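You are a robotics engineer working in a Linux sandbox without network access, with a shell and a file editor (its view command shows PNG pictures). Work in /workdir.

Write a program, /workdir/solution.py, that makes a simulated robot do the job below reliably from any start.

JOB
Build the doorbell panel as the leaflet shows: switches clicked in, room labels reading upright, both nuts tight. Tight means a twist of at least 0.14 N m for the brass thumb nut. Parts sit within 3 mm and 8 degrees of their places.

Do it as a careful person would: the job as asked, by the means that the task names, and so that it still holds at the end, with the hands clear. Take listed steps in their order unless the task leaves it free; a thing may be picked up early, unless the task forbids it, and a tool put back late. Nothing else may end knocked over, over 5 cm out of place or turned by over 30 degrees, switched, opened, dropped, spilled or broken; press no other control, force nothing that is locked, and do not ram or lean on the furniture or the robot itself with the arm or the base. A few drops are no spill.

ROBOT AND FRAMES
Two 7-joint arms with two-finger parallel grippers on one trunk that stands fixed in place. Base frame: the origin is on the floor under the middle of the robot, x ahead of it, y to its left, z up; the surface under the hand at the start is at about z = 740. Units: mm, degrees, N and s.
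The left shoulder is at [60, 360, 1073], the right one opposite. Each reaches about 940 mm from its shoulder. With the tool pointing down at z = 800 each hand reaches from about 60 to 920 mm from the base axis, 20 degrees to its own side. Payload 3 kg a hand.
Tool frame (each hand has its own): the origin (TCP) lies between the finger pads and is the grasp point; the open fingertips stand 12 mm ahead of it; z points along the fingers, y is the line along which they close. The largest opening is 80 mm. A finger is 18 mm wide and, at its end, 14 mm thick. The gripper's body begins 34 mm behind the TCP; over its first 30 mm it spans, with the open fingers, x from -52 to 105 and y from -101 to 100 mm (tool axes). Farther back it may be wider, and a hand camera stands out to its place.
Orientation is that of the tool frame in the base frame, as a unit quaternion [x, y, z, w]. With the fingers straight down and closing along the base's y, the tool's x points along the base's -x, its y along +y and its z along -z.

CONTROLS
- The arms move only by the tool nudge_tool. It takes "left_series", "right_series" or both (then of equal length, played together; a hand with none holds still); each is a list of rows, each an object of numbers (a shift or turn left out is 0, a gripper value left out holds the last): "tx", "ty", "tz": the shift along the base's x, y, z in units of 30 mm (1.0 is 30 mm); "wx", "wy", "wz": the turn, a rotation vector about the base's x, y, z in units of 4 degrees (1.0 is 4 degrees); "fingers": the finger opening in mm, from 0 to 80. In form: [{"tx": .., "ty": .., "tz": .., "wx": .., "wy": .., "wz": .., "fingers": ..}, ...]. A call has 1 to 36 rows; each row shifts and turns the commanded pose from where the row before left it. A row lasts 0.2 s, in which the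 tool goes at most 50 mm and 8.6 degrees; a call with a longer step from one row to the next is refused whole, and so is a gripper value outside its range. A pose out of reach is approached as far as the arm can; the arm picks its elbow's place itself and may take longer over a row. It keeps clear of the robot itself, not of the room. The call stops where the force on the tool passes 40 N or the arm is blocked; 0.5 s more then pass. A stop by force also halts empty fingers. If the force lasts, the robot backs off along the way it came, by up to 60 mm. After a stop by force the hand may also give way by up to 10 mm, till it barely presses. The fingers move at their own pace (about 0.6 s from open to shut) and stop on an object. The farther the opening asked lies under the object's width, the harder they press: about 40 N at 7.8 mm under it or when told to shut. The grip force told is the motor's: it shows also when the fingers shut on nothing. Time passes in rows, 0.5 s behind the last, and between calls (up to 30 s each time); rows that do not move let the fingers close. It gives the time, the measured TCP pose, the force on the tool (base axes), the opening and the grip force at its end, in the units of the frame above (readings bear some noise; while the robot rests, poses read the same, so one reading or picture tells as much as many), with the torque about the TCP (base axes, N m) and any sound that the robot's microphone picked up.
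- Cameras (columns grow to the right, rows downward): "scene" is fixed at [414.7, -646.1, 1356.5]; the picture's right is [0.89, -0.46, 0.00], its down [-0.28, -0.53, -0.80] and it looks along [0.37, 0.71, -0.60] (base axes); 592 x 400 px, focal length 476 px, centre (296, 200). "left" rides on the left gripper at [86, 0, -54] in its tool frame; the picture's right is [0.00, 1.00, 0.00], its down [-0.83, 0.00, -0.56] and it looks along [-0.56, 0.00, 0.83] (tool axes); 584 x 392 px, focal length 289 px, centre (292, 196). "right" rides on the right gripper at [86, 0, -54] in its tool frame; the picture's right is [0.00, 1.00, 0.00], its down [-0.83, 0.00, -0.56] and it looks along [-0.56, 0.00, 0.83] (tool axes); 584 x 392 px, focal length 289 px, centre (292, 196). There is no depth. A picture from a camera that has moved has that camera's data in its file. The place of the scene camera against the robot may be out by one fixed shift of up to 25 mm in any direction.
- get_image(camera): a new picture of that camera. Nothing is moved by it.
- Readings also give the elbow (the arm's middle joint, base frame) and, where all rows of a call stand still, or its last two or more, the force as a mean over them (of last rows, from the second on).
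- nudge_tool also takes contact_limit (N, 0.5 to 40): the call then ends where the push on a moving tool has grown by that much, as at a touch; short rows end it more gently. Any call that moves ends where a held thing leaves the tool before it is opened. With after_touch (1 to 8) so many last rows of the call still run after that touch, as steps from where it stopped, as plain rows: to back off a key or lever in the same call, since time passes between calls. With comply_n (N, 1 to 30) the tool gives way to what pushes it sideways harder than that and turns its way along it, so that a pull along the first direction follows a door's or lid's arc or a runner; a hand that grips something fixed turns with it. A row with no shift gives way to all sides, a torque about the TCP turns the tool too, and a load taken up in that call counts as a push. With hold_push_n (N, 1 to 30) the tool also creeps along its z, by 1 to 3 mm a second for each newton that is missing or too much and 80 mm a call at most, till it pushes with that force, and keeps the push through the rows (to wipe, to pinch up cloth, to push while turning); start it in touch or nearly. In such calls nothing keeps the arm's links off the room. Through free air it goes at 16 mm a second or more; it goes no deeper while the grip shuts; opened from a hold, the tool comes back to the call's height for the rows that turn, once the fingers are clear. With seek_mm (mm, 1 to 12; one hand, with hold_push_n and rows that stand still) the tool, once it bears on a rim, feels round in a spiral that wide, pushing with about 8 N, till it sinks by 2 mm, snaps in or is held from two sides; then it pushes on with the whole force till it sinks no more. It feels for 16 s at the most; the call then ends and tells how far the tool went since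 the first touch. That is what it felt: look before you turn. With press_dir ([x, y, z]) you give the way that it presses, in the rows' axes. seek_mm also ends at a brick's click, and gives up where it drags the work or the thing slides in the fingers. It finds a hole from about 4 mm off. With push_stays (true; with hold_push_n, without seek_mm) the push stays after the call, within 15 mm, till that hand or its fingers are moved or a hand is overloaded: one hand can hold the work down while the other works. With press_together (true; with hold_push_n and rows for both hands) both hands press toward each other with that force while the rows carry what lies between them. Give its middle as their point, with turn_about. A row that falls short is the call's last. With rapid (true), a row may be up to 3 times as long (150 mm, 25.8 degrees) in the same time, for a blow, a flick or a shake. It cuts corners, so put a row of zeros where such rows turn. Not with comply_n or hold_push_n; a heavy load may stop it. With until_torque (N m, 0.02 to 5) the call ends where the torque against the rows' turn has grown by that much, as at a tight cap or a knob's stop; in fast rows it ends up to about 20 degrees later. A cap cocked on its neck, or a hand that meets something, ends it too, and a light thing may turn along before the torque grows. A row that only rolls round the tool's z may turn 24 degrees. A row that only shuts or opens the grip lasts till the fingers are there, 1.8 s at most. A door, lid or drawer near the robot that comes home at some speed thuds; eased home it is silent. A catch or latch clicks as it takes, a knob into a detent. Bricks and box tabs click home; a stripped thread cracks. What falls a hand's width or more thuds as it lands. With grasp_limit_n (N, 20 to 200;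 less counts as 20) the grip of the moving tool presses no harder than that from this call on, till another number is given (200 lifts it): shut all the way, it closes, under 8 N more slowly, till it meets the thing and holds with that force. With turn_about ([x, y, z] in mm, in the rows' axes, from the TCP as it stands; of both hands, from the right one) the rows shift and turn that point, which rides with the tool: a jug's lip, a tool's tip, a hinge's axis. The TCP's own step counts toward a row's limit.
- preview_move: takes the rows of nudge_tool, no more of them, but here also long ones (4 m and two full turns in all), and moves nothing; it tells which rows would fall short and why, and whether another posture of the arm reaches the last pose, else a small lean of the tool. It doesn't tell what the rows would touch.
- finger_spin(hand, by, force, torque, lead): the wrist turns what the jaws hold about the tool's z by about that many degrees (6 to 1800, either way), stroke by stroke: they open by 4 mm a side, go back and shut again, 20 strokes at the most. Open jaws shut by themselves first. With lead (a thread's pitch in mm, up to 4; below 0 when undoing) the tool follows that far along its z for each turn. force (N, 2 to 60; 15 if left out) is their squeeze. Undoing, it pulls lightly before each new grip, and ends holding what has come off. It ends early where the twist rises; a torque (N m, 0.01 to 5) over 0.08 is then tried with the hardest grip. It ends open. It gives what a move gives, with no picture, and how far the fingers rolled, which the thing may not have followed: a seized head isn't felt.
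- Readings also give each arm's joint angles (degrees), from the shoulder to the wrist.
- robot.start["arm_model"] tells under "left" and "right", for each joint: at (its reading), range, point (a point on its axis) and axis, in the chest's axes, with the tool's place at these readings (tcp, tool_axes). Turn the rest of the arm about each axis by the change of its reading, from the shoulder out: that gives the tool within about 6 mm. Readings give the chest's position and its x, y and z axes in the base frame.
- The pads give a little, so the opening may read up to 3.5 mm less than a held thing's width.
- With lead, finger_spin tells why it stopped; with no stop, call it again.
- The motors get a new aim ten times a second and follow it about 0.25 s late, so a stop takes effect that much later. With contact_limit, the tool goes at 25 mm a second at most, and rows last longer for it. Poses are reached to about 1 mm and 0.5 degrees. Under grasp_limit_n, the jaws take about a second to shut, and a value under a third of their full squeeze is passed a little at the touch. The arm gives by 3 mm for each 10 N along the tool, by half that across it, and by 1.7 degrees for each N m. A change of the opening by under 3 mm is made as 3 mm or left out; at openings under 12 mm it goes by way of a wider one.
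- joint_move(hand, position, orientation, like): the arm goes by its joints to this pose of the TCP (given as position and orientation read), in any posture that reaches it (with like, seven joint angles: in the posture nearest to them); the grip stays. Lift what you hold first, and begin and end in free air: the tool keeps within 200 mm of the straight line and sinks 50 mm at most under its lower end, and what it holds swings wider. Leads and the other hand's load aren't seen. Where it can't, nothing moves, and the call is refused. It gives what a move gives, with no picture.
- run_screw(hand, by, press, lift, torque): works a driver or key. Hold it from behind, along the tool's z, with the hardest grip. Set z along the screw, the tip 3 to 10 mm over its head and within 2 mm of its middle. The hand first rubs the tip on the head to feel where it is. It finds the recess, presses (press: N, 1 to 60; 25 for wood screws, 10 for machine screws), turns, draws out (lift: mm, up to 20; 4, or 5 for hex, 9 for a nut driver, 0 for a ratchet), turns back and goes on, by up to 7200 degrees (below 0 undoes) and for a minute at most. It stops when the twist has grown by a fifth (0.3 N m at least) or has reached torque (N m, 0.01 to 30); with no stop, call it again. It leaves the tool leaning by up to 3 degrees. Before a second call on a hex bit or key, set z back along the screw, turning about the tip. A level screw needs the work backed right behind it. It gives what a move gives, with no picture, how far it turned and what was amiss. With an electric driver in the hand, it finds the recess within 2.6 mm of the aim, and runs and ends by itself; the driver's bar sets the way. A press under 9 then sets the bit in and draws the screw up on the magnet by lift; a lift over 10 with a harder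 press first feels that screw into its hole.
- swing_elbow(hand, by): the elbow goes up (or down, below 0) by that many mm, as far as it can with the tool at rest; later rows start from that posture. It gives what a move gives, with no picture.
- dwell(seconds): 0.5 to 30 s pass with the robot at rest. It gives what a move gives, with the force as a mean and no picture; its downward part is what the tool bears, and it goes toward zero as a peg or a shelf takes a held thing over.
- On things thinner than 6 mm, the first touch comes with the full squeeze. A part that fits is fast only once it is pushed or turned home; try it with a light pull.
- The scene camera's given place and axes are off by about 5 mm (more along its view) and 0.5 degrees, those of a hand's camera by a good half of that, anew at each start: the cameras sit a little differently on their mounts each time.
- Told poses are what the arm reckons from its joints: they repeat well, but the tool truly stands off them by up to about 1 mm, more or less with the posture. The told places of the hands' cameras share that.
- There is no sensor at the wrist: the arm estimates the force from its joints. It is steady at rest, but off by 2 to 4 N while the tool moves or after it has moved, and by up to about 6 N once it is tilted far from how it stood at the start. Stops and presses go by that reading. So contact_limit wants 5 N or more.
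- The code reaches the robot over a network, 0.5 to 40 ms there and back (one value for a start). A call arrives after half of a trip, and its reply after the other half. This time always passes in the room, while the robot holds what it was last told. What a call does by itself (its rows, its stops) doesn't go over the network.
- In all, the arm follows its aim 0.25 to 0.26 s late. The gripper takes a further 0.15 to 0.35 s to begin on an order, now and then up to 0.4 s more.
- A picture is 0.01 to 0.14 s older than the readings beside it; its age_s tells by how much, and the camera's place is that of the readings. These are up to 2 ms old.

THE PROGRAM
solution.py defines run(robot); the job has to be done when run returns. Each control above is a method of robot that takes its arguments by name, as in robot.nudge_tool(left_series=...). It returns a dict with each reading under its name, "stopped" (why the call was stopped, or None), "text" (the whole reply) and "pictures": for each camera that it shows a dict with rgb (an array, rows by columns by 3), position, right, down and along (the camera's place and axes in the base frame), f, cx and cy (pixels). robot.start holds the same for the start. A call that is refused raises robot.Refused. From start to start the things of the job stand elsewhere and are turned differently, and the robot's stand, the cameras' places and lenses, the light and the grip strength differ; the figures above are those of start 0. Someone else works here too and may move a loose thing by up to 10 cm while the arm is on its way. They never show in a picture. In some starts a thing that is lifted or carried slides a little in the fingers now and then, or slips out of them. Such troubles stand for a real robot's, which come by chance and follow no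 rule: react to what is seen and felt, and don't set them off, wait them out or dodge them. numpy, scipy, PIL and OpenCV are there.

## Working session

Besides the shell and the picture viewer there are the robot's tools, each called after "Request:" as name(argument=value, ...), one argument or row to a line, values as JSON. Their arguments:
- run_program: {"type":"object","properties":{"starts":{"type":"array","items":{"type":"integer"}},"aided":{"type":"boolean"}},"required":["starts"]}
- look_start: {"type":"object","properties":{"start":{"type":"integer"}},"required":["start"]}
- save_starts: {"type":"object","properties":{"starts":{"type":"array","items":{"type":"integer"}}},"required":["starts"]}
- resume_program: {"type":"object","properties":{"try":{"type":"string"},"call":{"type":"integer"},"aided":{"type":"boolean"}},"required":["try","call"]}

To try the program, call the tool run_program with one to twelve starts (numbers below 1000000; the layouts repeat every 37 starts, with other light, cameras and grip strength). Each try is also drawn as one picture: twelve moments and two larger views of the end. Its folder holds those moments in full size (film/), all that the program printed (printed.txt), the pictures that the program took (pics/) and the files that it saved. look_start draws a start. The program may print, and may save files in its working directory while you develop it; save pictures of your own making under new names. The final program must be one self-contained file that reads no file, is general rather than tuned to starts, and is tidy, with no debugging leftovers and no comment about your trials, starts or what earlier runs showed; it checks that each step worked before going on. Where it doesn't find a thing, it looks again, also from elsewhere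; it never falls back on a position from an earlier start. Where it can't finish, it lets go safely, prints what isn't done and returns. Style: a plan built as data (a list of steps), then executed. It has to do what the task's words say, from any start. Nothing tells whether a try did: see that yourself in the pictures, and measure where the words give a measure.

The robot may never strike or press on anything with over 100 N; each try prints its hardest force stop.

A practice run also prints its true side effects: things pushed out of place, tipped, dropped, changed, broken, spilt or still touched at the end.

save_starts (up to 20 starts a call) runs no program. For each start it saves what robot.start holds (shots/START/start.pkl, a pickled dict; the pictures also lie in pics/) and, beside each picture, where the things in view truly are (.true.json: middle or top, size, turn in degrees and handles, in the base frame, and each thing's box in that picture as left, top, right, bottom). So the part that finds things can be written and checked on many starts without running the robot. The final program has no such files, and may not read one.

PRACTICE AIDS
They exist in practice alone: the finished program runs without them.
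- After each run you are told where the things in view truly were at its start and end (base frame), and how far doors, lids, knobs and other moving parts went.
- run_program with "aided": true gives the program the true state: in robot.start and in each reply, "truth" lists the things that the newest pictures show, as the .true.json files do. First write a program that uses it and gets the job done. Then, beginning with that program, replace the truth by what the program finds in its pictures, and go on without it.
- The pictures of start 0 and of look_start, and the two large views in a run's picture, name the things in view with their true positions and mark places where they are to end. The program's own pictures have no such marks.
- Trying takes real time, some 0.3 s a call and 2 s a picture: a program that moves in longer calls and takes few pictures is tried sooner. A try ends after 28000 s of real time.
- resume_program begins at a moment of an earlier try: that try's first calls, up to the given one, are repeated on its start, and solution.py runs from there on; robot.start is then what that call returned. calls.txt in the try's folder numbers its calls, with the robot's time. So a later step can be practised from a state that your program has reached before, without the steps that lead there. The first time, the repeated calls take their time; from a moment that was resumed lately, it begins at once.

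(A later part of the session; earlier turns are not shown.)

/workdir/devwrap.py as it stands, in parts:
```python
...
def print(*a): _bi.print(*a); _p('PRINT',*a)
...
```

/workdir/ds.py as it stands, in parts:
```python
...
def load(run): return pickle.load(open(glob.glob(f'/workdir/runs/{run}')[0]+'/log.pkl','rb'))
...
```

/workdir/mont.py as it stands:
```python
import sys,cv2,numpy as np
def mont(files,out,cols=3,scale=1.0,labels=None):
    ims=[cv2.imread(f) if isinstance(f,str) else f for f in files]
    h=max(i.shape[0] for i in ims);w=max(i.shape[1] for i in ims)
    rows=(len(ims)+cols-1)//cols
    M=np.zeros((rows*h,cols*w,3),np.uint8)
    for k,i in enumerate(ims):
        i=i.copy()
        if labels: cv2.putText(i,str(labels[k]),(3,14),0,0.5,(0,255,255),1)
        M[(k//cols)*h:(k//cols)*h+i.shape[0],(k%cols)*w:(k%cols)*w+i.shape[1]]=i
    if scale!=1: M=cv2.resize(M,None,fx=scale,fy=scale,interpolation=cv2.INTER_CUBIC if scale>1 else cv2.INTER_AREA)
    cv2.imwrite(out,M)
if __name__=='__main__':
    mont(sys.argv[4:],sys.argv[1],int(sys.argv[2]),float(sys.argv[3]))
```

```bash
cd /workdir && cat src/g_skills.py | head -420
```

```text
# ---------------------------------------------------------------- skills

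SAFE_HEIGHT = 835.0     # an empty hand passes over everything at this height
LOOK_HEIGHT = 818.0
CARRY_HEIGHT = 772.0    # a load's foot passes over any loose part at this height
NUT_TORQUE = 0.14       # N m
THREAD_PITCH = 1.0
OVERVIEWS = {"left": (595, 170, 1010), "right": (560, -170, 1010)}
OVERVIEW_SHIFTS = (0, 40, -40, 80)
CLOSER_VIEWS = [(680, 200, 930), (680, -200, 930), (670, 360, 930), (670, -360, 930), (690, 20, 930),
                (600, 250, 900), (600, -250, 900), (600, 0, 900), (760, 230, 900), (760, -230, 900)]


class Setback(Exception):
    """A step did not go as it should and may be tried again."""


class Miss(Setback):
    """A part that is still held did not go into its place."""


@dataclass
class Load:
    """A thing in a hand."""
    grip: Grip
    kind: Kind
    held: np.ndarray        # its pose in the tool frame
    origin: np.ndarray      # where it was taken from

    @property
    def hand(self):
        return self.grip.hand

    @property
    def thing(self):
        return Thing(self.kind, self.hand.pose @ self.held)


class Builder:
    """Builds the panel with two hands, of which one works at a time."""

    def __init__(self, robot):
        self.robot = robot
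        self.hands = [Hand(robot, "left"), Hand(robot, "right")]
        self.bench = Bench()
        self.parked, self.calibrated = set(), set()
        self.load = None
        self.home = None            # where the plate lay before it was drawn near

    # ---- moving and looking

    def _on_side(self, y):
        return self.hands[0 if y > 0 else 1]

    def _go(self, hand, goal, opening=None):
        """Moves an empty hand over the top of everything."""
        poses = [shifted(pose, z=SAFE_HEIGHT - pose[2, 3]) for pose in (hand.aim, goal)
                 if pose[2, 3] < SAFE_HEIGHT - 1]
        if apart(hand.aim, goal) < 12 and np.abs(step_between(hand.aim, goal)[3:]).max() < 10:
            poses = []
        elif hand.aim[2, 3] < SAFE_HEIGHT - 1:
            hand.move(poses.pop(0))
        if not hand.move(*poses, goal, opening=opening) or np.abs(step_between(hand.pose, goal)).max() > 6:
            raise Setback("the arm did not get where it was sent")

    def hand_for(self, tool):
        """A hand that reaches a pose, if possible the one that is at work already."""
        return max(self.hands, key=lambda hand: (min(hand.margin(tool), SPARE_REACH), hand not in self.parked))

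    def lower(self, hand, tool):
        """Brings the open fingers down around something."""
        if not hand.move(shifted(tool, z=12), tool, pace=6, contact_limit=8) and hand.pose[2, 3] > tool[2, 3] + 2:
            raise Setback("the fingers met something on their way down")

    def park(self, hand):
        if hand not in self.parked:
            self._go(hand, tool_pose(480, 400 * hand.outward, 980))
            self.parked.add(hand)

    def travel(self, hand, goal, opening=None):
        for other in self.hands:
            if other is not hand:
                self.park(other)
        self.parked.discard(hand)
        self._go(hand, goal, opening)

    def view_from(self, hand, x, y, z):
        """A picture from well above the table. The first good one also calibrates the camera."""
        self.travel(hand, tool_pose(x, y, z), 80)
        view = hand.look()
        if hand not in self.calibrated and hand.calibrate(view):
            self.calibrated.add(hand)
            view = hand.look()
        return view

    def look_from_above(self, hand, pose):
        goals = [tool_pose(pose[0, 3] - back, pose[1, 3], 860) for back in range(0, 200, 10)]
        self.travel(hand, next((goal for goal in goals if hand.margin(goal) > 10), goals[-1]), 80)
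        return hand.look()

    def overview(self, shift=0.0):
        """Looks over the whole table with both hands."""
        views = []
        for hand in sorted(self.hands, key=lambda hand: hand in self.parked):
            x, y, z = OVERVIEWS[hand.side]
            views.append(self.view_from(hand, x - shift, y - shift * hand.outward, z))
        self.bench.notice_large(views)
        return views

    def survey(self):
        bench = self.bench
        for hand in self.hands:
            if hand.calibrate(hand.look()):
                self.calibrated.add(hand)
        for shift in OVERVIEW_SHIFTS:
            views = self.overview(shift)
            bench.edge = bench.edge or table_edge(views)
            if bench.edge and bench.plate is not None and len(bench.trays) == 2:
                break
        if not bench.edge or bench.plate is None:
            raise Setback("the back plate or the table's edge was not found")
        bench.back = max(thing.corners[:, 0].max() for thing in bench.panel() + bench.trays)
        for view in views:
            bench.notice(view)

    def find(self, kind):
        """A loose part of this kind, one that lies on the plate first. Looks around till it has one."""
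        bench = self.bench
        for number, point in enumerate(CLOSER_VIEWS + [None]):
            known = [thing for thing in bench.loose if thing.kind is kind]
            if known:
                return min(known, key=lambda thing: apart(thing.pose, bench.plate) - 300 * min(thing.quality, 0.5)
                           - 500 * (kind in bench.strays and bench.over_plate(thing.pose[:3, 3], 30)))
            if kind is BELL_COVER and number < len(OVERVIEW_SHIFTS):
                self.overview(OVERVIEW_SHIFTS[number])
            elif kind is not BELL_COVER and point:
                bench.notice(self.view_from(self._on_side(point[1]), *point))
        raise Setback(f"no {kind.name} was found")

    def refind_plate(self, hand):
        """Measures the plate from close above, and searches the table for it if it is not where it was."""
        if not self.bench.follow_plate([self.look_from_above(hand, self.bench.plate)]):
            self.overview()
            if not self.bench.follow_plate([self.look_from_above(hand, self.bench.plate)]):
                raise Setback("the back plate was not found")

    # ---- sliding the plate

    def slide_plate(self, goal):
        """Takes the panel by its nearest label socket, or by the cover there, and slides it to a pose."""
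        bench = self.bench
        x = min(LABEL_X, key=lambda x: x * bench.plate[0, 0])
        width, tips = (56.4, DECK + 11) if bench.covered() else (46.6, DECK + 2.5)
        held = frame(x, 0, 0, 0 if bench.plate[0, 0] > 0 else 180) @ tool_pose(0, 0, tips + TIP)
        hand = max(self.hands, key=lambda hand: min(hand.margin(pose @ held) for pose in (bench.plate, goal)))
        before = bench.plate
        self.refind_plate(hand)
        if apart(before, bench.plate) > 20:
            raise Setback("the back plate has been moved")
        tool = on_table(bench.plate) @ held
        while hand.margin(tool) < SPARE_REACH and lean(tool) < 15:
            tool = tool @ turned([0, -2, 0])
        held = inverse(on_table(bench.plate)) @ tool
        end = on_table(goal) @ held
        path = [pose for pose in hand.path(tool, end, 5) if hand.margin(pose) > 0]
        self.travel(hand, shifted(tool, z=25), width + 20)
        if not path or not hand.move(tool, pace=10, contact_limit=8):
            raise Setback("the plate could not be taken")
        hand.jaws(0, grasp_limit_n=30)
        if abs(hand.opening - width) < 4:
            hand.move(path[-1], pace=10)
            bench.plate = on_table(hand.pose @ inverse(held))
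        hand.jaws(width + 20)
        self.refind_plate(hand)
        if not path or apart(bench.plate, path[-1] @ inverse(held)) > 12:
            raise Setback("the plate did not follow the hand")

    def draw_plate_near(self):
        goal = berth(self.hands, self.bench)
        if apart(self.bench.plate, goal) > 12:
            self.home = self.bench.plate if self.home is None else self.home
            self.slide_plate(goal)

    def put_plate_back(self):
        if self.home is not None:
            self.slide_plate(self.home)

    # ---- taking, carrying and setting down

    def choose(self, thing, seat):
        """The best grip for a thing. If there is none, the thing is struck off the list till it is seen again."""
        relief = self.bench.relief(2, thing)
        hands = sorted(self.hands, key=lambda hand: hand in self.parked)
        grip = direct_grip(hands, thing, seat, relief) or relay_grip(hands, self.bench, thing, seat, relief)
        if grip is None:
            self.bench.loose.remove(thing)
        return grip

    def look_at(self, thing, grip):
        """Looks at a loose thing from above its grip. Gives the thing as it is now, or None if it is not there."""
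        bench, hand = self.bench, grip.hand
        self.travel(hand, shifted(grip.tool, z=max(LOOK_HEIGHT - grip.tool[2, 3], 45)), min(80, grip.opening + 16))
        view = hand.look()
        bench.loose.remove(thing)
        if thing.kind is BELL_COVER:
            seen = bench.measure(view, BELL_COVER, thing.pose, 8)
            bench.loose += [seen] * (seen.quality > 0.4)
        bench.notice(view)
        return min((other for other in bench.loose if other.kind is thing.kind and apart(other.pose, thing.pose) < 18),
                   key=lambda other: apart(other.pose, thing.pose), default=None)

    def grasp(self, thing, grip):
        """Closes the fingers on a thing after a last look at it. Gives whether it was still there."""
        bench, hand, kind = self.bench, grip.hand, thing.kind
        self.travel(hand, shifted(grip.tool, z=24), grip.opening)
        view = hand.look()
        seen = match(view, kind, thing.pose, 3, (-2, 0, 2) if kind.period else (0,))
        if seen.quality < 0.25 or apart(seen.pose, thing.pose) > 4:
            if kind is BELL_COVER or bench.is_gone(view, thing):
                bench.loose.remove(thing)
                return False
            seen = thing
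        self.lower(hand, shifted(grip.tool, *(seen.pose - thing.pose)[:2, 3]))
        hand.jaws(0, grasp_limit_n=kind.squeeze)
        bench.loose.remove(thing)
        if not -4 < hand.opening - grip.width < 2:
            hand.jaws(grip.opening)
            raise Setback(f"the fingers did not close on the {kind.name}")
        self.load = Load(grip, kind, in_hand(seen, hand.pose), seen.pose)
        return True

    def check_hold(self):
        """Raises a setback, after looking where it went, if the load has left the fingers."""
        load = self.load
        if load.hand.opening < load.grip.width - 5 or "left the tool" in (load.hand.reply.get("stopped") or ""):
            self.load, fell = None, load.thing.pose
            self.bench.strays.add(load.kind)
            load.hand.rise()
            self.bench.notice(self.look_from_above(load.hand, fell))
            raise Setback(f"the {load.kind.name} slipped out of the fingers")

    def carry(self, goal):
        """Takes the load to a tool pose, no higher than the things on the way ask for."""
        load, hand = self.load, self.load.hand
        relief = self.bench.relief(5)
        points = np.vstack([underside(load.grip.width, load.grip.width), apply(load.held, footprint(load.kind))])
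        height = max(pose[2, 3] + max(0.0, 3 - relief.headroom(pose, points)) for pose in hand.path(hand.aim, goal, 5))
        if apart(hand.aim, goal) > 15:
            height = max(height + 2, CARRY_HEIGHT + hand.pose[2, 3] - load.thing.pose[2, 3])
        legs = [(goal, 12)]
        if apart(hand.aim, goal) > 3:
            legs = [(shifted(hand.aim, z=height - hand.aim[2, 3]), 12), (shifted(goal, z=height - goal[2, 3]), 20)] + legs
        for pose, pace in legs:
            if np.abs(step_between(hand.aim, pose)).max() > (0.4 if pose is goal else 2.0):
                arrived = hand.move(pose, pace=pace)
                self.check_hold()
                if not arrived:
                    raise Setback(f"the {load.kind.name} met something on its way")

    def inspect_load(self, view):
        """Measures how the load sits in the fingers. Gives whether it sits level."""
        load = self.load
        kind, prior = load.kind, view.tool @ load.held
        twist = 1.0 if kind.period else 0.01
        start, _ = search(view, kind.shape, prior, 2, 1.0)
        pose, share = fit([view], kind.shape, start, (1, 0.5, 1, 0.01, 0.01, twist), prior=prior)
        load.held = inverse(view.tool) @ pose
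        return share > 0.5

    def let_go(self):
        load, self.load = self.load, None
        load.hand.jaws(load.grip.width + 12)
        load.hand.rise()

    def set_down(self, spot):
        load, hand = self.load, self.load.hand
        tool = shifted(load.grip.tool, *(spot[:3, 3] - (load.grip.tool @ load.held)[:3, 3]))
        self.carry(shifted(tool, z=6))
        hand.move(shifted(tool, z=-1), pace=2, contact_limit=5)
        self.check_hold()
        self.bench.loose.append(Thing(load.kind, frame(*load.thing.pose[:2, 3], spot[2, 3], heading(load.thing.pose))))
        self.let_go()

    def fetch(self, kind, place):
        """Takes a part of this kind in such a way that the hand can bring it to its place."""
        for _ in range(10):
            thing = self.find(kind)
            first = self.choose(thing, self.bench.plate @ place)
            thing = first and self.look_at(thing, first)
            grip = thing and self.choose(thing, self.bench.plate @ place)
            if grip and grip.hand is first.hand and self.grasp(thing, grip):
                if grip.spot is None:
                    return
                self.set_down(grip.spot)
        raise Setback(f"no {kind.name} could be taken")

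    # ---- mounting

    def align(self, place):
        """Brings the load just over its place. Gives the tool's pose at which it will be seated."""
        load, hand, bench = self.load, self.load.hand, self.bench
        above = load.kind.entry + 6

        def seated():
            return tool_at(hand, load.kind, load.held, bench.plate @ place)

        for _ in range(4):
            views, goal = [], seated()
            for aside in (-60, 60) if load.kind is BELL_COVER else (0,):
                self.carry(shifted(goal @ frame(y=aside), z=above))
                views.append(hand.look())
            if not self.inspect_load(views[-1]):
                raise Setback(f"the {load.kind.name} sits askew in the fingers")
            if not bench.follow_plate([view.behind((load.kind.shape, view.tool @ load.held)) for view in views]):
                raise Setback("the back plate is not where it was")
            if np.abs(step_between(goal, seated())).max() < 2.0:
                break
        self.carry(shifted(seated(), z=above - 2))
        return seated()

    def insert(self, seat):
        """Lowers the load into its seat, feeling for the opening if it bears on the rim."""
        hand, kind = self.load.hand, self.load.kind

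        def is_high():
            self.check_hold()
            return hand.pose[2, 3] > seat[2, 3] + 2.0

        hand.move(shifted(seat, z=0.3), pace=3 if kind is BELL_COVER else 2, contact_limit=6)
        if is_high():
            hand.press(7, comply_n=2)
        if is_high():
            hand.rub(7, 1.8)
        if is_high():
            raise Miss(f"the {kind.name} did not go down into its place")

    def click_in(self, seat):
        """Presses a switch into its socket till it snaps."""
        hand = self.load.hand

        def on_rim():
            self.check_hold()
            return hand.pose[2, 3] > seat[2, 3] + 2.4

        hand.move(shifted(seat, z=0.5), pace=2, contact_limit=6)
        if on_rim():
            hand.rub(6, 1.6)
        for force in (12, 20, 30, 30):
            if not hand.heard("snap") and not (on_rim() and force > 12):
                hand.press(force, comply_n=2)
        if not hand.heard("snap") and hand.pose[2, 3] > seat[2, 3] + 0.5:
            raise Miss("the switch did not click in")

    def free_sweep(self, hand, tool, opening):
        """How far the open fingers can roll either way round a nut without touching the buttons."""
        relief = Relief([thing for thing in self.bench.panel() if thing.kind is not THUMB_NUT], 4)
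        grip = Grip(hand, tool, THUMB_NUT.widths[0], opening, 0.0)
        return [way * next((angle - 2 for angle in range(2, 71, 2) if not grip.fits(relief, spun(tool, way * angle))), 70)
                for way in (1, -1)]

    def tighten(self, x):
        """Runs a nut down its stud with a light grip, then twists it with the hardest one till it is tight."""
        bench, opening = self.bench, THUMB_NUT.widths[0] + 9

        def around_nut():
            return tool_pose(*apply(on_table(bench.plate), [x, 0, NUT_SEAT + 5 + TIP]), wrap(heading(bench.plate), 180))

        hand = self.hand_for(around_nut())
        self.travel(hand, shifted(around_nut(), z=20), opening + 12)
        if not bench.follow_plate([hand.look()]):
            raise Setback("the back plate is not where it was")
        tool = around_nut()
        first, last = self.free_sweep(hand, tool, opening)
        sweep, start = first - last, spun(tool, first)
        if sweep < 30:
            raise Setback("there is no room to turn the nut")
        self.lower(hand, tool)
        hand.jaws(opening)
        strokes = 36 // (2 + 2 * len(rolling(sweep)))
        for _ in range(int(np.ceil(360 * (NUT_START - NUT_SEAT) / THREAD_PITCH / sweep / strokes))):
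            hand.move(start, opening=opening)
            hand.spin(sweep, strokes, 20)
        firm = 0
        for _ in range(16):
            if firm < 2:
                hand.move(start, opening=opening)
                firm += hand.twist(min(sweep, 60)) >= NUT_TORQUE
        hand.move(tool, opening=opening + 6)
        hand.rise()
        bench.mounted = [(kind, frame(x, 0, NUT_SEAT) if kind is THUMB_NUT and place[0, 3] == x else place)
                         for kind, place in bench.mounted]
        if firm < 2 or not self.sits(hand, THUMB_NUT, frame(x, 0, NUT_SEAT)):
            raise Setback("the nut is not tight on the cover")

    def sits(self, hand, kind, place):
        """Looks whether a mounted part is in its place, from a second point if the first leaves doubt."""
        bench = self.bench
        for close in (True, False):
            view = hand.look() if close else self.look_from_above(hand, bench.plate @ place)
            bench.follow_plate([view])
            due = bench.plate @ place
            others = [thing.solid for thing in bench.panel() if thing.kind is not kind or apart(thing.pose, due) > 1]
            pose, share = fit([view], kind.shape, due, (1, 1, 1, 0.01, 0.01, 0.01), others, (3, 2, 1.5))
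            if share > 0.6 and np.abs(step_between(due, pose)).max() < 2.5:
                return True
        return False

    def mount(self, kind, x, height, fasten):
        """Fetches a part, fastens it in its place on the plate and checks it."""
        place = frame(x, 0, height)
        above = tool_pose(*apply(self.bench.plate, [x, 0, height + 20]))
        if self.hand_for(above).margin(above) < SPARE_REACH:
            self.draw_plate_near()
        self.fetch(kind, place)
        hand = self.load.hand
        for last in (False, False, True):
            try:
                fasten(self, self.align(place))
```

```bash
cd /workdir && sed -n 405,445p src/g_skills.py; cat src/h_plan.py; cat devwrap.py; cat build.py; cat sm.py; cat acc.py; cat lk.py; cat ds.py; ls runs | tail -30
```

```text
            pose, share = fit([view], kind.shape, due, (1, 1, 1, 0.01, 0.01, 0.01), others, (3, 2, 1.5))
            if share > 0.6 and np.abs(step_between(due, pose)).max() < 2.5:
                return True
        return False

    def mount(self, kind, x, height, fasten):
        """Fetches a part, fastens it in its place on the plate and checks it."""
        place = frame(x, 0, height)
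        above = tool_pose(*apply(self.bench.plate, [x, 0, height + 20]))
        if self.hand_for(above).margin(above) < SPARE_REACH:
            self.draw_plate_near()
        self.fetch(kind, place)
        hand = self.load.hand
        for last in (False, False, True):
            try:
                fasten(self, self.align(place))
                break
            except Miss:
                hand.rise()
                if last:
                    raise
        self.let_go()
        self.bench.mounted.append((kind, place))
        if not self.sits(hand, kind, place):
            self.bench.mounted.pop()
            self.bench.strays.add(kind)
            self.bench.notice(hand.look())
            raise Setback(f"the {kind.name} is not seen in its place")

    def recover(self):
        """Puts down whatever is held and looks at the plate again."""
        if self.load:
            self.set_down(next(free_spots(self.bench, self.load.thing, self.load.grip.tool), self.load.origin))
        if self.bench.plate is not None:
            self.refind_plate(min(self.hands, key=lambda hand: hand in self.parked))

    def withdraw(self):
        for hand in self.hands:
            self.park(hand)


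# ---------------------------------------------------------------- the plan

@dataclass(frozen=True)
class Step:
    name: str
    action: object
    arguments: tuple = ()


PLAN = [
    Step("find the parts", Builder.survey),
    Step("draw the back plate within reach", Builder.draw_plate_near),
    *[Step(f"click in switch {number}", Builder.mount, (BELL_SWITCH, x, DECK, Builder.click_in))
      for number, x in enumerate(SWITCH_X, 1)],
    *[Step(f"set the {kind.name} upright", Builder.mount, (kind, x, DECK, Builder.insert))
      for kind, x in zip(LABELS, LABEL_X)],
    *[Step(f"set button {number}", Builder.mount, (BELL_BUTTON, x, BUTTON_SEAT, Builder.insert))
      for number, x in enumerate(SWITCH_X, 1)],
    Step("put the cover on", Builder.mount, (BELL_COVER, 0.0, DECK, Builder.insert)),
    *[step for number, x in enumerate(STUD_X, 1) for step in (
        Step(f"set nut {number} on its stud", Builder.mount, (THUMB_NUT, x, NUT_START, Builder.insert)),
        Step(f"tighten nut {number}", Builder.tighten, (x,)))],
    Step("slide the panel back to where the plate lay", Builder.put_plate_back),
]
ATTEMPTS = 5


def attempt(robot, action, *arguments):
    """Gives None if the action went through, else what went wrong."""
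    try:
        action(*arguments)
    except (Setback, robot.Refused) as trouble:
        return str(trouble)
    return None


def run(robot):
    builder = Builder(robot)
    undone = list(PLAN)
    failures = 0
    while undone and failures < ATTEMPTS:
        step = undone[0]
        trouble = attempt(robot, step.action, builder, *step.arguments)
        if trouble:
            print(f"{step.name}: {trouble}")
            attempt(robot, builder.recover)
            failures += 1
        else:
            undone.pop(0)
            failures = 0
    attempt(robot, builder.withdraw)
    print("Not done: " + "; ".join(step.name for step in undone) if undone else "The doorbell panel is built.")
import pickle as _pk, builtins as _bi
_tf=open('trace.txt','w')
def _p(*a): _bi.print(*a,file=_tf,flush=True)
def print(*a): _bi.print(*a); _p('PRINT',*a)
def _show(T): return '('+' '.join(f'{v:.2f}' for v in np.r_[T[:3,3],heading(T),lean(T)])+')'
def _fmt(v):
    if isinstance(v,np.ndarray): return _show(v) if v.shape==(4,4) else str(np.round(v,2).tolist()) if v.size<9 else '[..]'
    if isinstance(v,(float,np.floating)): return f'{v:.2f}'
    if isinstance(v,(tuple,list)): return '['+', '.join(map(_fmt,v[:8]))+']'
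    for a in('name','side'):
        if hasattr(v,a): return getattr(v,a)+(_show(v.pose) if a=='name' and hasattr(v,'pose') else '')
    if hasattr(v,'kind') and hasattr(v,'pose'): return v.kind.name+_show(v.pose)
    if isinstance(v,Grip): return f'{v.hand.side}{_show(v.tool)} o{v.opening:.0f} c{v.cost:.1f}'+('' if v.spot is None else ' via'+_show(v.spot))
    if type(v).__name__=='Shape': return [k for k,s in globals().items() if s is v][:1][0] if any(s is v for s in globals().values()) else 'shape'
    return str(v) if isinstance(v,(int,str,bool,np.bool_,type(None))) else type(v).__name__
def _trace(f,name,args=True):
    def g(*a,**k):
        if args is True: _p('>',name,*[_fmt(x) for x in a[1:]])
        try: r=f(*a,**k)
        except Exception as e: _p('<',name,'RAISED',repr(e)); raise
        if r is not None or args is not True: _p('<',name,_fmt(a[1]) if args=='one' else '',_fmt(r))
        return r
    return g
for _c in('Builder',):
    if _c in globals():
        for _n,_f in list(vars(globals()[_c]).items()):
            if callable(_f) and not _n.startswith('_') and _n not in('park','travel','check_hold','carry','find','view_from','look_from_above','fetch','let_go','inspect_load','sits','choose','look_at'): setattr(globals()[_c],_n,_trace(_f,_n))
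match=_trace(match,'   match','one') if False else match
def _after(f,name,show):
    def g(*a,**k):
        r=f(*a,**k); _p('    ',name,show(a,r)); return r
    return g
Bench.notice=_after(Bench.notice,'notice',lambda a,r:' '.join(f'{t.kind.name[:3]}{np.round(t.pose[:3,3]).astype(int).tolist()}q{t.quality:.2f}' for t in a[0].loose).replace(', ',','))
Bench.follow_plate=_after(Bench.follow_plate,'plate',lambda a,r:_show(a[0].plate)+f' q{_last[0].quality:.2f} sh{_sh[0]:.2f}')
_f=fit; _sh=[0]
_po=[None]
def fit(*a,**k): r=_f(*a,**k); _sh[0]=r[1]; _po[0]=r[0]; return r
_j=judged; _last=[None]
def judged(*a,**k): _last[0]=_j(*a,**k); return _last[0]
Builder.choose=_after(Builder.choose,'choose',lambda a,r:_fmt(a[1])+' '+_fmt(r))
for _n in('inspect_load','sits','grasp'): setattr(Builder,_n,_after(getattr(Builder,_n),_n,lambda a,r:f'q{_last[0].quality:.2f} sh{_sh[0]:.2f} '+_show(_po[0])+(' held'+_show(a[0].load.held) if a[0].load else ' rel'+_show(inverse(a[0].bench.plate)@_po[0]))))
Hand.twist=_after(Hand.twist,'twist',lambda a,r:round(r,2))
PLAN=[Step(s.name,getattr(Builder,s.action.__name__),s.arguments) for s in PLAN]
class _Rec:
    def __init__(s,robot):
        s.r=robot; s.start=robot.start; s.Refused=robot.Refused; s.log=[('start',{},s.strip(robot.start))]; s.n=0
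    def strip(s,o):
        o=dict(o); o['pictures']={k:{a:(cv2.imencode('.png',b,[16,1])[1].tobytes() if a=='rgb' else b) for a,b in v.items()} for k,v in o.get('pictures',{}).items()}; return o
    def __getattr__(s,name):
        def call(**kw):
            s.n+=1
            if s.n>900: raise RuntimeError('too many calls')
            try: o=getattr(s.r,name)(**kw)
            except s.r.Refused as e:
                _p(f'   #{s.n} {name} REFUSED {e}'); s.log.append((name,kw,str(e))); raise
            s.log.append((name,kw,s.strip(o)))
            if name=='preview_move': _p(f'   #{s.n} preview',o['text'][:300])
            elif name=='get_image': _p(f'   #{s.n} look')
            else:
                h=kw.get('hand') or ('left' if 'left_series' in kw else 'right' if 'right_series' in kw else getattr(s,'h','left')); s.h=h
                opt={k:v for k,v in kw.items() if 'series' not in k and k!='hand'}
                std=('left_','right_','chest','clock','left joints','right joints','left joint','right joint')
                extra=[l.replace('; the commanded pose','|').split('|')[0] for l in o['text'].split('\n') if not l.startswith(std)]
                _p(f"   #{s.n} t{o['clock']} {name[:5]} {h[0]} {o[h+'_position']} F{o[h+'_ft_force']}{' T'+str(o[h+'_wrist_torque'][2]) if 'until_torque' in kw else ''} w{o[h+'_gripper_width']} g{o[h+'_grip_force']}",opt or '',' | '.join(extra)[:300])
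            return o
        return call
    def save(s): _pk.dump(s.log,open('log.pkl','wb'))
_run=run
def run(robot):
    r=_Rec(robot)
    try: _run(r)
    except Exception:
        import traceback; _p(traceback.format_exc()); raise
    finally: r.save()
import sys,glob
parts=sorted(glob.glob('/workdir/src/*.py'))
txt=''.join(open(p).read() for p in parts)
open('/workdir/core.py','w').write(txt)
for extra in sys.argv[1:]: txt+='\n\n'+open(extra).read()
open('/workdir/solution.py','w').write(txt)
# sm.py RUNGLOB : short summary of traces
import sys,glob,re
for d in sorted(glob.glob('runs/'+sys.argv[1])):
    L=open(d+'/trace.txt').read().split('\n'); print('==',d,[l for l in L if l.startswith('   #')][-1][:22])
    out=[]
    for l in L:
        if l.startswith('> mount'): out.append('\n '+l.split()[2][:3])
        elif l.startswith('> tighten'): out.append('\n tig')
        elif l.startswith('> set_down'): out.append('relay')
        elif 'twist' in l and l.startswith('     twist'): out.append(l.split()[1].replace('0.','.'))
        elif 'hold_push_n' in l: out.append(('p' if 'comply' in l else 'rub')+re.search(r"hold_push_n': (\d+)",l).group(1)+('!' if 'snap' in l else ''))
        elif 'heard' in l: out.append('['+l[l.index('heard'):][:30]+']')
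        elif 'left the tool' in l: out.append('SLIP')
        elif 'stopped' in l and 'contact_limit' not in l: out.append('STOP'+l.split()[0])
        elif l.startswith('     inspect_load'): m=re.search(r'sh(\S+).*held\((\S+) (\S+) (\S+) (\S+)',l); d=(float(m[2])-g[0],float(m[4])-g[1]); out.append(f'in{m[1]}({d[0]:.1f},{d[1]:.1f})' if float(m[1])<.7 or max(map(abs,d))>1.4 else 'i')
        elif l.startswith('     grasp'): m=re.search(r'held\((\S+) (\S+) (\S+)',l); g=m and (float(m[1]),float(m[3])); out+=['gone']*(not m)
        elif l.startswith('     plate'): q=float(re.search(r'q(\S+)',l)[1]); out+=[f'P{q}']*(q<.42)
        elif l.startswith('     sits'): q=float(re.search(r'sh(\S+)',l)[1]); out+=[f's{q}']*(q<.75)
        elif l.startswith('PRINT') or 'RAISED' in l and 'Miss' in l or 'REFUSED' in l or 'Error' in l: out.append('<<'+l[:110]+'>>')
    print(' '.join(out).replace('\n ',' | '))
# acc.py RUNGLOB : plate and in-hand estimates against the truth
import sys,glob,re,pickle,numpy as np
for d in sorted(glob.glob('runs/'+sys.argv[1])):
    log=pickle.load(open(d+'/log.pkl','rb')); n=0; P=[];H=[]; kind=''
    for l in open(d+'/trace.txt'):
        m=re.match(r'   #(\d+) look',l)
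        if m: n=int(m[1]); tr=log[n][2].get('truth') or []; side=log[n][1]['camera'][0]; tag=''
        if l.startswith('> mount'): kind=l.split()[2]
        if l.startswith('     inspect_load'):
            tag='A'; v=np.array(re.search(r'\((.*?)\)',l)[1].split(),float)
            c=[t for t in tr if kind in t['name'] and np.hypot(*(t['centre'][:2]-v[:2]))<12 and t['foot_top_z'][0]>v[2]-5]
            if c: t=c[0]; H.append(f"{side}{kind[:3]}#{n}({v[0]-t['centre'][0]:.1f},{v[1]-t['centre'][1]:.1f},{v[2]-t['foot_top_z'][0]:.1f}{' tilt%d'%t['tilt'] if t['tilt'] else ''})")
        if l.startswith('     plate'):
            v=np.array(re.search(r'\((.*?)\)',l)[1].split(),float); c=[t for t in tr if 'plate' in t['name']]
            if c: t=c[0]; P.append(f"{side}{tag}({v[0]-t['centre'][0]:.0f},{v[1]-t['centre'][1]:.0f},{v[2]-740:.1f})")
    print(d,'\n P',' '.join(P),'\n H',' '.join(H))
# lk.py RUN cols scale callnumbers...  -> v/a.png
import sys
from ds import *
log=load(sys.argv[1]); ims=[]
for n in sys.argv[4:]:
    o=dec(log[int(n)][2]); ims.append(np.clip((list(o['pictures'].values())[0]['rgb'][:,:,::-1]/255.)**.7*255,0,255).astype(np.uint8).copy())
mont(ims,'v/a.png',int(sys.argv[2]),float(sys.argv[3]),sys.argv[4:])
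"""views(run) -> list of (call no, side, View, truth list) from a run's log.pkl, with the cameras calibrated as in the program"""
import pickle,glob,cv2,numpy as np,re
from core import *
from mont import mont
class Fake:
    def __init__(s,start): s.start=start
    def get_image(s,camera): return s.next
def dec(o):
    o=dict(o); o['pictures']={k:{a:(cv2.imdecode(np.frombuffer(b,np.uint8),1) if a=='rgb' else b) for a,b in v.items()} for k,v in o['pictures'].items()}; return o
def load(run): return pickle.load(open(glob.glob(f'/workdir/runs/{run}')[0]+'/log.pkl','rb'))
def views(run,only=None):
    log=load(run); rb=Fake(log[0][2]); H={s:Hand(rb,s) for s in('left','right')}; done=set(); out=[]
    for i,(n,kw,o) in enumerate(log[1:],1):
        if isinstance(o,str) or n=='preview_move': continue
        if n!='get_image':
            for h in H.values(): h.take(o,None)
            continue
        s=kw['camera']
        if s=='scene' or (only is not None and s in done and i not in only): continue
        rb.next=dec(o); v=H[s].look()
        if s not in done:
            if H[s].calibrate(v): done.add(s)
            v=H[s].look()
        if only is None or i in only: out.append((i,s,v,o.get('truth')))
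    return out
def tpose(t): return frame(t['centre'][0],t['centre'][1],t['foot_top_z'][0],t['yaw']+90)
def bright(v): return np.clip((v.rgb[:,:,::-1]/255.)**.7*255,0,255).astype(np.uint8).copy()
def overlay(v,shape,pose,half=70,scale=4,others=()):
    _,px,_,_=v.edges(shape,pose,others); c=v.project(apply(pose,[0,0,10]))
    M=np.array([[scale,0,(half-c[0])*scale],[0,scale,(half-c[1])*scale]])
    im=cv2.warpAffine(bright(v),M,(2*half*scale,2*half*scale),flags=cv2.INTER_CUBIC)
    for p in px@M[:,:2].T+M[:,2]: cv2.circle(im,tuple(int(round(a*16)) for a in p),20,(255,0,255),-1,cv2.LINE_AA,4)
    return im
013_start25
013_start27
013_start3
013_start31
013_start33
013_start34
013_start5
013_start9
014_start7
015_start7
016_start7
017_start7
018_start7
019_start7
020_start0
020_start22
020_start33
020_start4
022_start13
022_start15
022_start17
022_start2
022_start24
022_start26
022_start27
022_start3
022_start31
022_start36
022_start5
022_start9
```

View /workdir/start0/pics/000_scene.png

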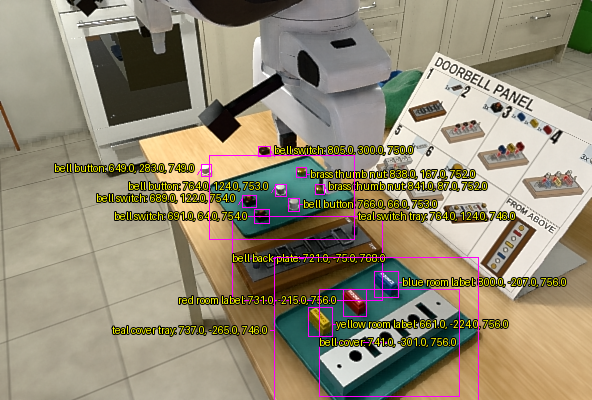

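```bash
cd /workdir && python3 sm.py '022_start15' && grep -n "" runs/022_start15/trace.txt | tail -75 | cut -c1-260; ls runs/022_start15
```

```text
== runs/022_start15    #376 t723.3 nudge l
 | swi i p12 p20 p30!  | swi i rub6 p12 p20!  | swi i p12 p20 p30!  | red i p7 rub7  | yel i p7 rub7  | blu i  | but in0.65(1.3,1.4) p7 rub7  | but i  | but i  | cov i  | nut relay i s0.74  | tig .19 .27 s0.68  | nut <<PRINT set nut 2 on its stud: no nut could be taken>>  | nut <<PRINT set nut 2 on its stud: no nut could be taken>>  | nut <<PRINT set nut 2 on its stud: no nut could be taken>>  | nut <<PRINT set nut 2 on its stud: no nut could be taken>>  | nut <<PRINT set nut 2 on its stud: no nut could be taken>> <<PRINT Not done: set nut 2 on its stud; tighten nut 2; slide the panel back to where the plate lay>>
652:   #345 look
653:     notice nut[820,260,740]q0.51
654:     choose nut(820.49 260.23 739.97 0.00 0.00) None
655:   #346 t660.6 nudge l [680.2, 200.4, 930.0] F[0.6, -1.5, 1.3] w79.4 g0.0  
656:   #347 look
657:     notice nut[821,260,740]q0.54
658:     choose nut(821.41 260.38 739.97 0.00 0.00) None
659:   #348 t664.5 nudge l [680.2, 200.4, 930.0] F[0.6, -1.5, 1.3] w79.4 g0.1  
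660:   #349 look
661:     notice nut[821,261,740]q0.55
662:     choose nut(821.42 260.51 739.96 0.00 0.00) None
663:   #350 t668.1 nudge l [680.2, 200.4, 930.0] F[0.5, -1.4, 1.3] w79.4 g0.1  
664:   #351 look
665:     notice nut[821,261,740]q0.56
666:     choose nut(821.48 260.53 739.97 0.00 0.00) None
667:< mount RAISED Setback('no nut could be taken')
668:PRINT set nut 2 on its stud: no nut could be taken
669:> recover
670:> refind_plate left
671:   #352 t673.5 nudge l [646.6, -78.5, 859.5] F[0.8, -0.2, 0.1] w79.4 g0.0  
672:   #353 look
673:     plate (646.89 -78.67 739.83 179.13 0.00) q0.75 sh0.92
674:> mount nut -100.30 51.00 function
675:> hand_for (747.18 -80.20 810.83 -0.00 0.00)
676:< hand_for  right
677:   #354 t676.5 nudge l [680.0, 199.9, 929.7] F[-0.3, 0.6, 0.6] w79.4 g0.1  
678:   #355 look
679:     notice nut[821,260,740]q0.48
680:     choose nut(820.94 260.15 739.98 0.00 0.00) None
681:   #356 t680.4 nudge l [680.1, 200.0, 929.7] F[-0.4, 0.6, 0.7] w79.4 g0.0  
682:   #357 look
683:     notice nut[821,260,740]q0.52
684:     choose nut(821.31 260.29 739.97 0.00 0.00) None
685:   #358 t684.5 nudge l [680.1, 200.0, 929.7] F[-0.3, 0.7, 0.6] w79.4 g0.0  
686:   #359 look
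687:     notice nut[822,260,740]q0.53
688:     choose nut(821.62 260.42 739.97 0.00 0.00) None
689:   #360 t688.6 nudge l [680.1, 200.0, 929.7] F[-0.4, 0.7, 0.6] w79.4 g0.1  
690:   #361 look
691:     notice nut[822,261,740]q0.56
692:     choose nut(821.82 260.66 739.96 0.00 0.00) None
693:   #362 t693.0 nudge l [680.1, 200.0, 929.7] F[-0.4, 0.7, 0.6] w79.4 g0.1  
694:   #363 look
695:     notice nut[821,260,740]q0.51
696:     choose nut(821.22 260.39 739.97 0.00 0.00) None
697:   #364 t697.2 nudge l [680.0, 200.0, 929.7] F[-0.4, 0.7, 0.6] w79.4 g0.0  
698:   #365 look
699:     notice nut[821,260,740]q0.51
700:     choose nut(821.06 260.27 739.98 0.00 0.00) None
701:   #366 t702.0 nudge l [680.1, 200.0, 929.7] F[-0.4, 0.7, 0.4] w79.4 g0.1  
702:   #367 look
703:     notice nut[821,260,740]q0.52
704:     choose nut(821.24 260.27 739.98 0.00 0.00) None
705:   #368 t706.2 nudge l [680.1, 200.0, 929.7] F[-0.4, 0.7, 0.5] w79.4 g0.1  
706:   #369 look
707:     notice nut[821,260,740]q0.52
708:     choose nut(821.40 260.37 739.97 0.00 0.00) None
709:   #370 t710.5 nudge l [680.1, 200.0, 929.7] F[-0.4, 0.7, 0.5] w79.4 g0.1  
710:   #371 look
711:     notice nut[821,260,740]q0.52
712:     choose nut(821.14 260.27 739.98 0.00 0.00) None
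713:   #372 t714.0 nudge l [680.1, 200.0, 929.7] F[-0.4, 0.7, 0.5] w79.4 g0.0  
714:   #373 look
715:     notice nut[821,260,740]q0.52
716:     choose nut(821.22 260.32 739.97 0.00 0.00) None
717:< mount RAISED Setback('no nut could be taken')
718:PRINT set nut 2 on its stud: no nut could be taken
719:> recover
720:> refind_plate left
721:   #374 t719.3 nudge l [646.4, -79.1, 859.4] F[-0.9, -0.1, 1.7] w79.4 g0.1  
722:   #375 look
723:     plate (646.75 -78.36 739.96 179.12 0.00) q0.74 sh0.91
724:> withdraw
725:   #376 t723.3 nudge l [480.2, 399.6, 979.5] F[-0.9, -0.7, 0.4] w79.4 g0.0  
726:PRINT Not done: set nut 2 on its stud; tighten nut 2; slide the panel back to where the plate lay
calls.txt
film
film.png
log.pkl
pics
printed.txt
solution.py
trace.txt
```

```bash
cd /workdir && python3 lk.py 022_start15 2 1.0 373 375 && python3 - <<'E'
from ds import *
log=load('022_start15')
for t in log[373][2]['truth']: print(t['name'],t['centre'],t['yaw'],t.get('tilt'),t['foot_top_z'])
print()
for t in log[0][2]['truth']: print(t['name'],t['centre'],t['yaw'],t.get('tilt'),t['foot_top_z'])
E
grep -n "notice\|choose\|> set_down" runs/022_start15/trace.txt | sed -n 1,200p | tail -75 | head -30 | cut -c1-200
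```

```text
bell back plate [648.0, -79.0, 767.0] 89.0 0 [739.0, 795.0]
bell button [718.0, -80.0, 784.0] -151.0 0 [775.0, 794.0]
red room label [575.0, -78.0, 772.0] 89.0 0 [760.0, 785.0]
bell button [660.0, -79.0, 784.0] 89.0 0 [775.0, 794.0]
yellow room label [634.0, -79.0, 773.0] 89.0 0 [760.0, 785.0]
bell button [603.0, -78.0, 784.0] 88.0 0 [774.0, 793.0]
blue room label [692.0, -79.0, 773.0] 89.0 0 [761.0, 785.0]
bell cover [648.0, -79.0, 772.0] 89.0 0 [760.0, 785.0]
bell switch [719.0, -80.0, 771.0] 179.0 0 [761.0, 781.0]
bell switch [661.0, -79.0, 771.0] -91.0 0 [761.0, 781.0]
bell switch [603.0, -78.0, 770.0] -91.0 0 [760.0, 780.0]
brass thumb nut [548.0, -78.0, 792.0] 70.0 0 [784.0, 800.0]
brass thumb nut [821.0, 260.0, 748.0] 90.0 0 [740.0, 756.0]
teal switch tray [745.0, 120.0, 746.0] -90.0 0 [740.0, 752.0]
teal cover tray [725.0, -286.0, 746.0] -96.0 0 [740.0, 752.0]

bell back plate [726.0, -92.0, 768.0] 86.0 0 [740.0, 795.0]
bell button [791.0, 273.0, 749.0] -149.0 0 [740.0, 759.0]
red room label [730.0, -236.0, 756.0] -96.0 0 [744.0, 768.0]
bell button [745.0, 120.0, 753.0] 90.0 0 [744.0, 763.0]
yellow room label [660.0, -229.0, 756.0] -96.0 0 [744.0, 768.0]
bell button [745.0, 62.0, 753.0] 90.0 0 [744.0, 763.0]
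blue room label [800.0, -244.0, 756.0] -96.0 0 [744.0, 768.0]
bell cover [721.0, -322.0, 756.0] -96.0 0 [744.0, 768.0]
bell switch [763.0, 189.0, 754.0] -121.0 0 [744.0, 764.0]
bell switch [670.0, 120.0, 754.0] -90.0 0 [744.0, 764.0]
bell switch [670.0, 62.0, 754.0] -90.0 0 [744.0, 764.0]
brass thumb nut [820.0, 160.0, 752.0] 90.0 0 [744.0, 760.0]
brass thumb nut [820.0, 80.0, 752.0] 90.0 0 [744.0, 760.0]
teal switch tray [745.0, 120.0, 746.0] -90.0 0 [740.0, 752.0]
teal cover tray [725.0, -286.0, 746.0] -96.0 0 [740.0, 752.0]
538:     choose nut(820.77 260.15 739.98 0.00 0.00) None
541:     notice nut[821,260,740]q0.50
542:     choose nut(820.95 260.20 739.98 0.00 0.00) None
545:     notice nut[822,261,740]q0.54
546:     choose nut(821.55 260.63 739.97 0.00 0.00) None
549:     notice nut[821,260,740]q0.49
550:     choose nut(820.84 260.06 739.99 0.00 0.00) None
553:     notice nut[821,260,740]q0.54
554:     choose nut(821.45 260.33 739.96 0.00 0.00) None
557:     notice nut[821,260,740]q0.52
558:     choose nut(821.33 260.22 739.97 0.00 0.00) None
561:     notice nut[821,260,740]q0.52
562:     choose nut(821.20 260.15 739.98 0.00 0.00) None
565:     notice nut[822,260,740]q0.55
566:     choose nut(821.67 260.44 739.96 0.00 0.00) None
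579:     notice nut[822,260,740]q0.53
580:     choose nut(821.54 260.16 739.96 0.00 0.00) None
583:     notice nut[821,260,740]q0.54
584:     choose nut(821.26 260.10 739.97 0.00 0.00) None
587:     notice nut[821,260,740]q0.55
588:     choose nut(821.39 260.17 739.97 0.00 0.00) None
591:     notice nut[821,260,740]q0.52
592:     choose nut(820.99 260.00 739.97 0.00 0.00) None
595:     notice nut[821,260,740]q0.52
596:     choose nut(821.02 260.02 739.97 0.00 0.00) None
599:     notice nut[821,260,740]q0.53
600:     choose nut(821.28 260.08 739.97 0.00 0.00) None
603:     notice nut[821,260,740]q0.54
604:     choose nut(820.83 259.94 739.97 0.00 0.00) None
607:     notice nut[822,260,740]q0.53
```

View /workdir/v/a.png

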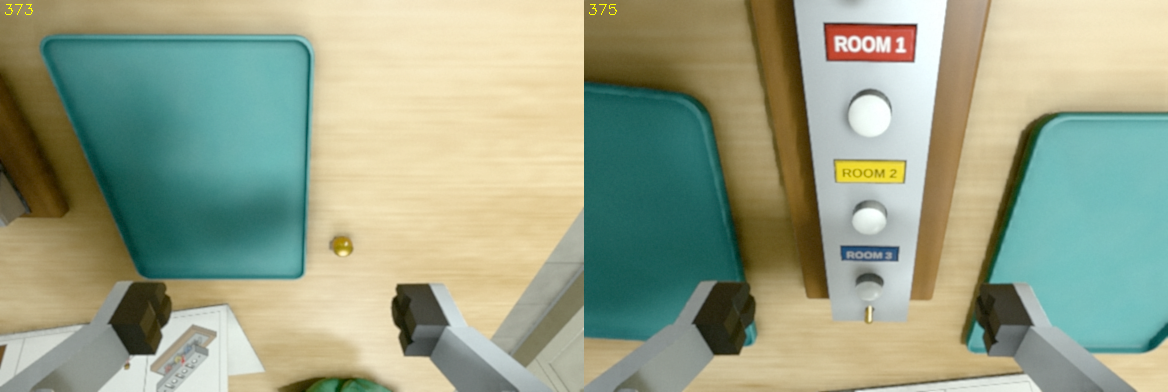

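```bash
cd /workdir && cat t13.py | head -40; grep -n "tray\|edge" runs/022_start15/trace.txt | head; sed -n 505,540p runs/022_start15/trace.txt | cut -c1-200
```

```text
from ds import *
import json,time
NM={'bell switch':BELL_SWITCH,'bell button':BELL_BUTTON,'brass thumb nut':THUMB_NUT,'red room label':LABELS[0],'yellow room label':LABELS[1],'blue room label':LABELS[2],'bell cover':BELL_COVER}
def bench_of(s):
    st=pickle.load(open(f'shots/{s}/start.pkl','rb')); H=[Hand(Fake(st),x) for x in('left','right')]; T={}
    for g in glob.glob(f'shots/{s}/**/*.true.json',recursive=True):
        j=json.load(open(g)); j=j if isinstance(j,list) else j.get('things',j)
        for t in j:
            if 'foot_top_z' in t: T[t['name'],tuple(t['centre'])]=t
    B=Bench()
    for t in T.values():
        if 'back plate' in t['name']: B.plate=tpose(t)
        elif 'tray' in t['name']: B.trays.append(Thing(TEAL_TRAY,tpose(t)))
        elif t['name'] in NM: B.loose.append(Thing(NM[t['name']],tpose(t)))
    B.back=max(t.corners[:,0].max() for t in B.panel()+B.trays)
    vs=[]
    for h in H:
        p=st['pictures'][h.side]; h.robot.next=dict(pictures={h.side:p}); vs.append(h.look())
    es=[e for e in(table_edge([v]) for v in vs) if e is not None and abs(e[1])<.035]
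    B.edge=min(es) if es else (545,0)
    return H,B,len(es)
if __name__=='__main__':
  for s in range(37):
    H,B,n=bench_of(s); t0=time.time(); g=berth(H,B); st=step_between(B.plate,g); B.plate=g
    sp=np.array([[h.margin(g@tool_pose(x,0,45)@frame(yaw=0 if g[0,0]>0 else 180)) for h in H] for x in SWITCH_X+LABEL_X+STUD_X])
    out=f'{s} e{B.edge[0]:.0f}({n}) y{g[1,3]:.0f} in{B.inset(g):.0f} d{st[[0,1,5]].round()} spare{sp.max(1).min():.0f} n{len(B.loose)}'
    for t in B.loose:
        x=max(SWITCH_X,key=lambda x:x*g[0,0]) if t.kind in(BELL_SWITCH,BELL_BUTTON) else LABEL_X[LABELS.index(t.kind)] if t.kind in LABELS else 0 if t.kind is BELL_COVER else 100*np.sign(g[0,0])
        seat=g@frame(x,0,DECK); R=B.relief(2,t); gr=direct_grip(H,t,seat,R)
        if gr and gr.cost<4: continue
        gr=gr or relay_grip(H,B,t,seat,R)
        if t.kind is THUMB_NUT and gr and lean(gr.tool)<13: out+=' N'; continue
        L=min((inverse(u.pose)@t.pose for u in B.trays),key=lambda p:abs(p[1,3]))
        if t.kind is not THUMB_NUT and gr and gr.cost<4: out+=' R'; continue
        out+=f' <{L[0,3]:.0f},{L[1,3]:.0f},{heading(L):.0f}>'
        out+=f' [{t.kind.name[:3]} '+('NONE]' if not gr else f'{gr.hand.side[0]} y{heading(gr.tool):.0f} t{lean(gr.tool):.0f}'+(f' +{gr.tool[2,3]-t.pose[2,3]-t.kind.tips-12:.0f} s{(gr.opening-gr.width)/2:.0f} o{apart(gr.tool,t.pose):.0f}')+('' if gr.spot is None else f' R{apart(gr.spot,t.pose):.0f}')+']')
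    print(out,f'{time.time()-t0:.0f}s',flush=True)
   #280 t532.0 nudge l [680.0, 200.1, 930.3] F[0.0, -0.3, 0.3] w79.4 g0.1  
   #281 look
     notice nut[822,260,740]q0.54
     choose nut(821.62 260.29 739.98 0.00 0.00) None
   #282 t537.5 nudge l [680.0, 200.1, 930.3] F[-0.1, -0.1, 0.3] w79.4 g0.1  
   #283 look
     notice nut[822,260,740]q0.51
     choose nut(821.69 260.28 739.98 0.00 0.00) None
   #284 t542.6 nudge l [680.0, 200.1, 930.3] F[0.0, -0.3, 0.3] w79.4 g0.0  
   #285 look
     notice nut[822,260,740]q0.53
     choose nut(821.78 260.31 739.98 0.00 0.00) None
< mount RAISED Setback('no nut could be taken')
PRINT set nut 2 on its stud: no nut could be taken
> recover
> refind_plate left
   #286 t548.5 nudge l [645.1, -78.8, 859.5] F[0.7, -0.1, 2.0] w79.4 g0.0  
   #287 look
     plate (646.88 -78.39 739.94 179.16 0.00) q0.73 sh0.91
> mount nut -100.30 51.00 function
> hand_for (747.17 -79.87 810.94 -0.00 0.00)
< hand_for  right
   #288 t551.5 nudge l [680.1, 200.5, 930.2] F[-0.2, -0.9, 0.4] w79.4 g0.0  
   #289 look
     notice nut[821,261,740]q0.54
     choose nut(821.42 260.57 739.97 0.00 0.00) None
   #290 t555.0 nudge l [680.2, 200.4, 930.1] F[-0.1, -0.9, 0.4] w79.4 g0.1  
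   #291 look
     notice nut[821,260,740]q0.49
     choose nut(820.98 260.19 739.98 0.00 0.00) None
   #292 t558.5 nudge l [680.1, 200.4, 930.1] F[-0.1, -1.0, 0.4] w79.4 g0.1  
   #293 look
     notice nut[821,260,740]q0.50
     choose nut(820.77 260.15 739.98 0.00 0.00) None
   #294 t562.0 nudge l [680.2, 200.4, 930.1] F[-0.1, -0.8, 0.4] w79.4 g0.1  
   #295 look
```

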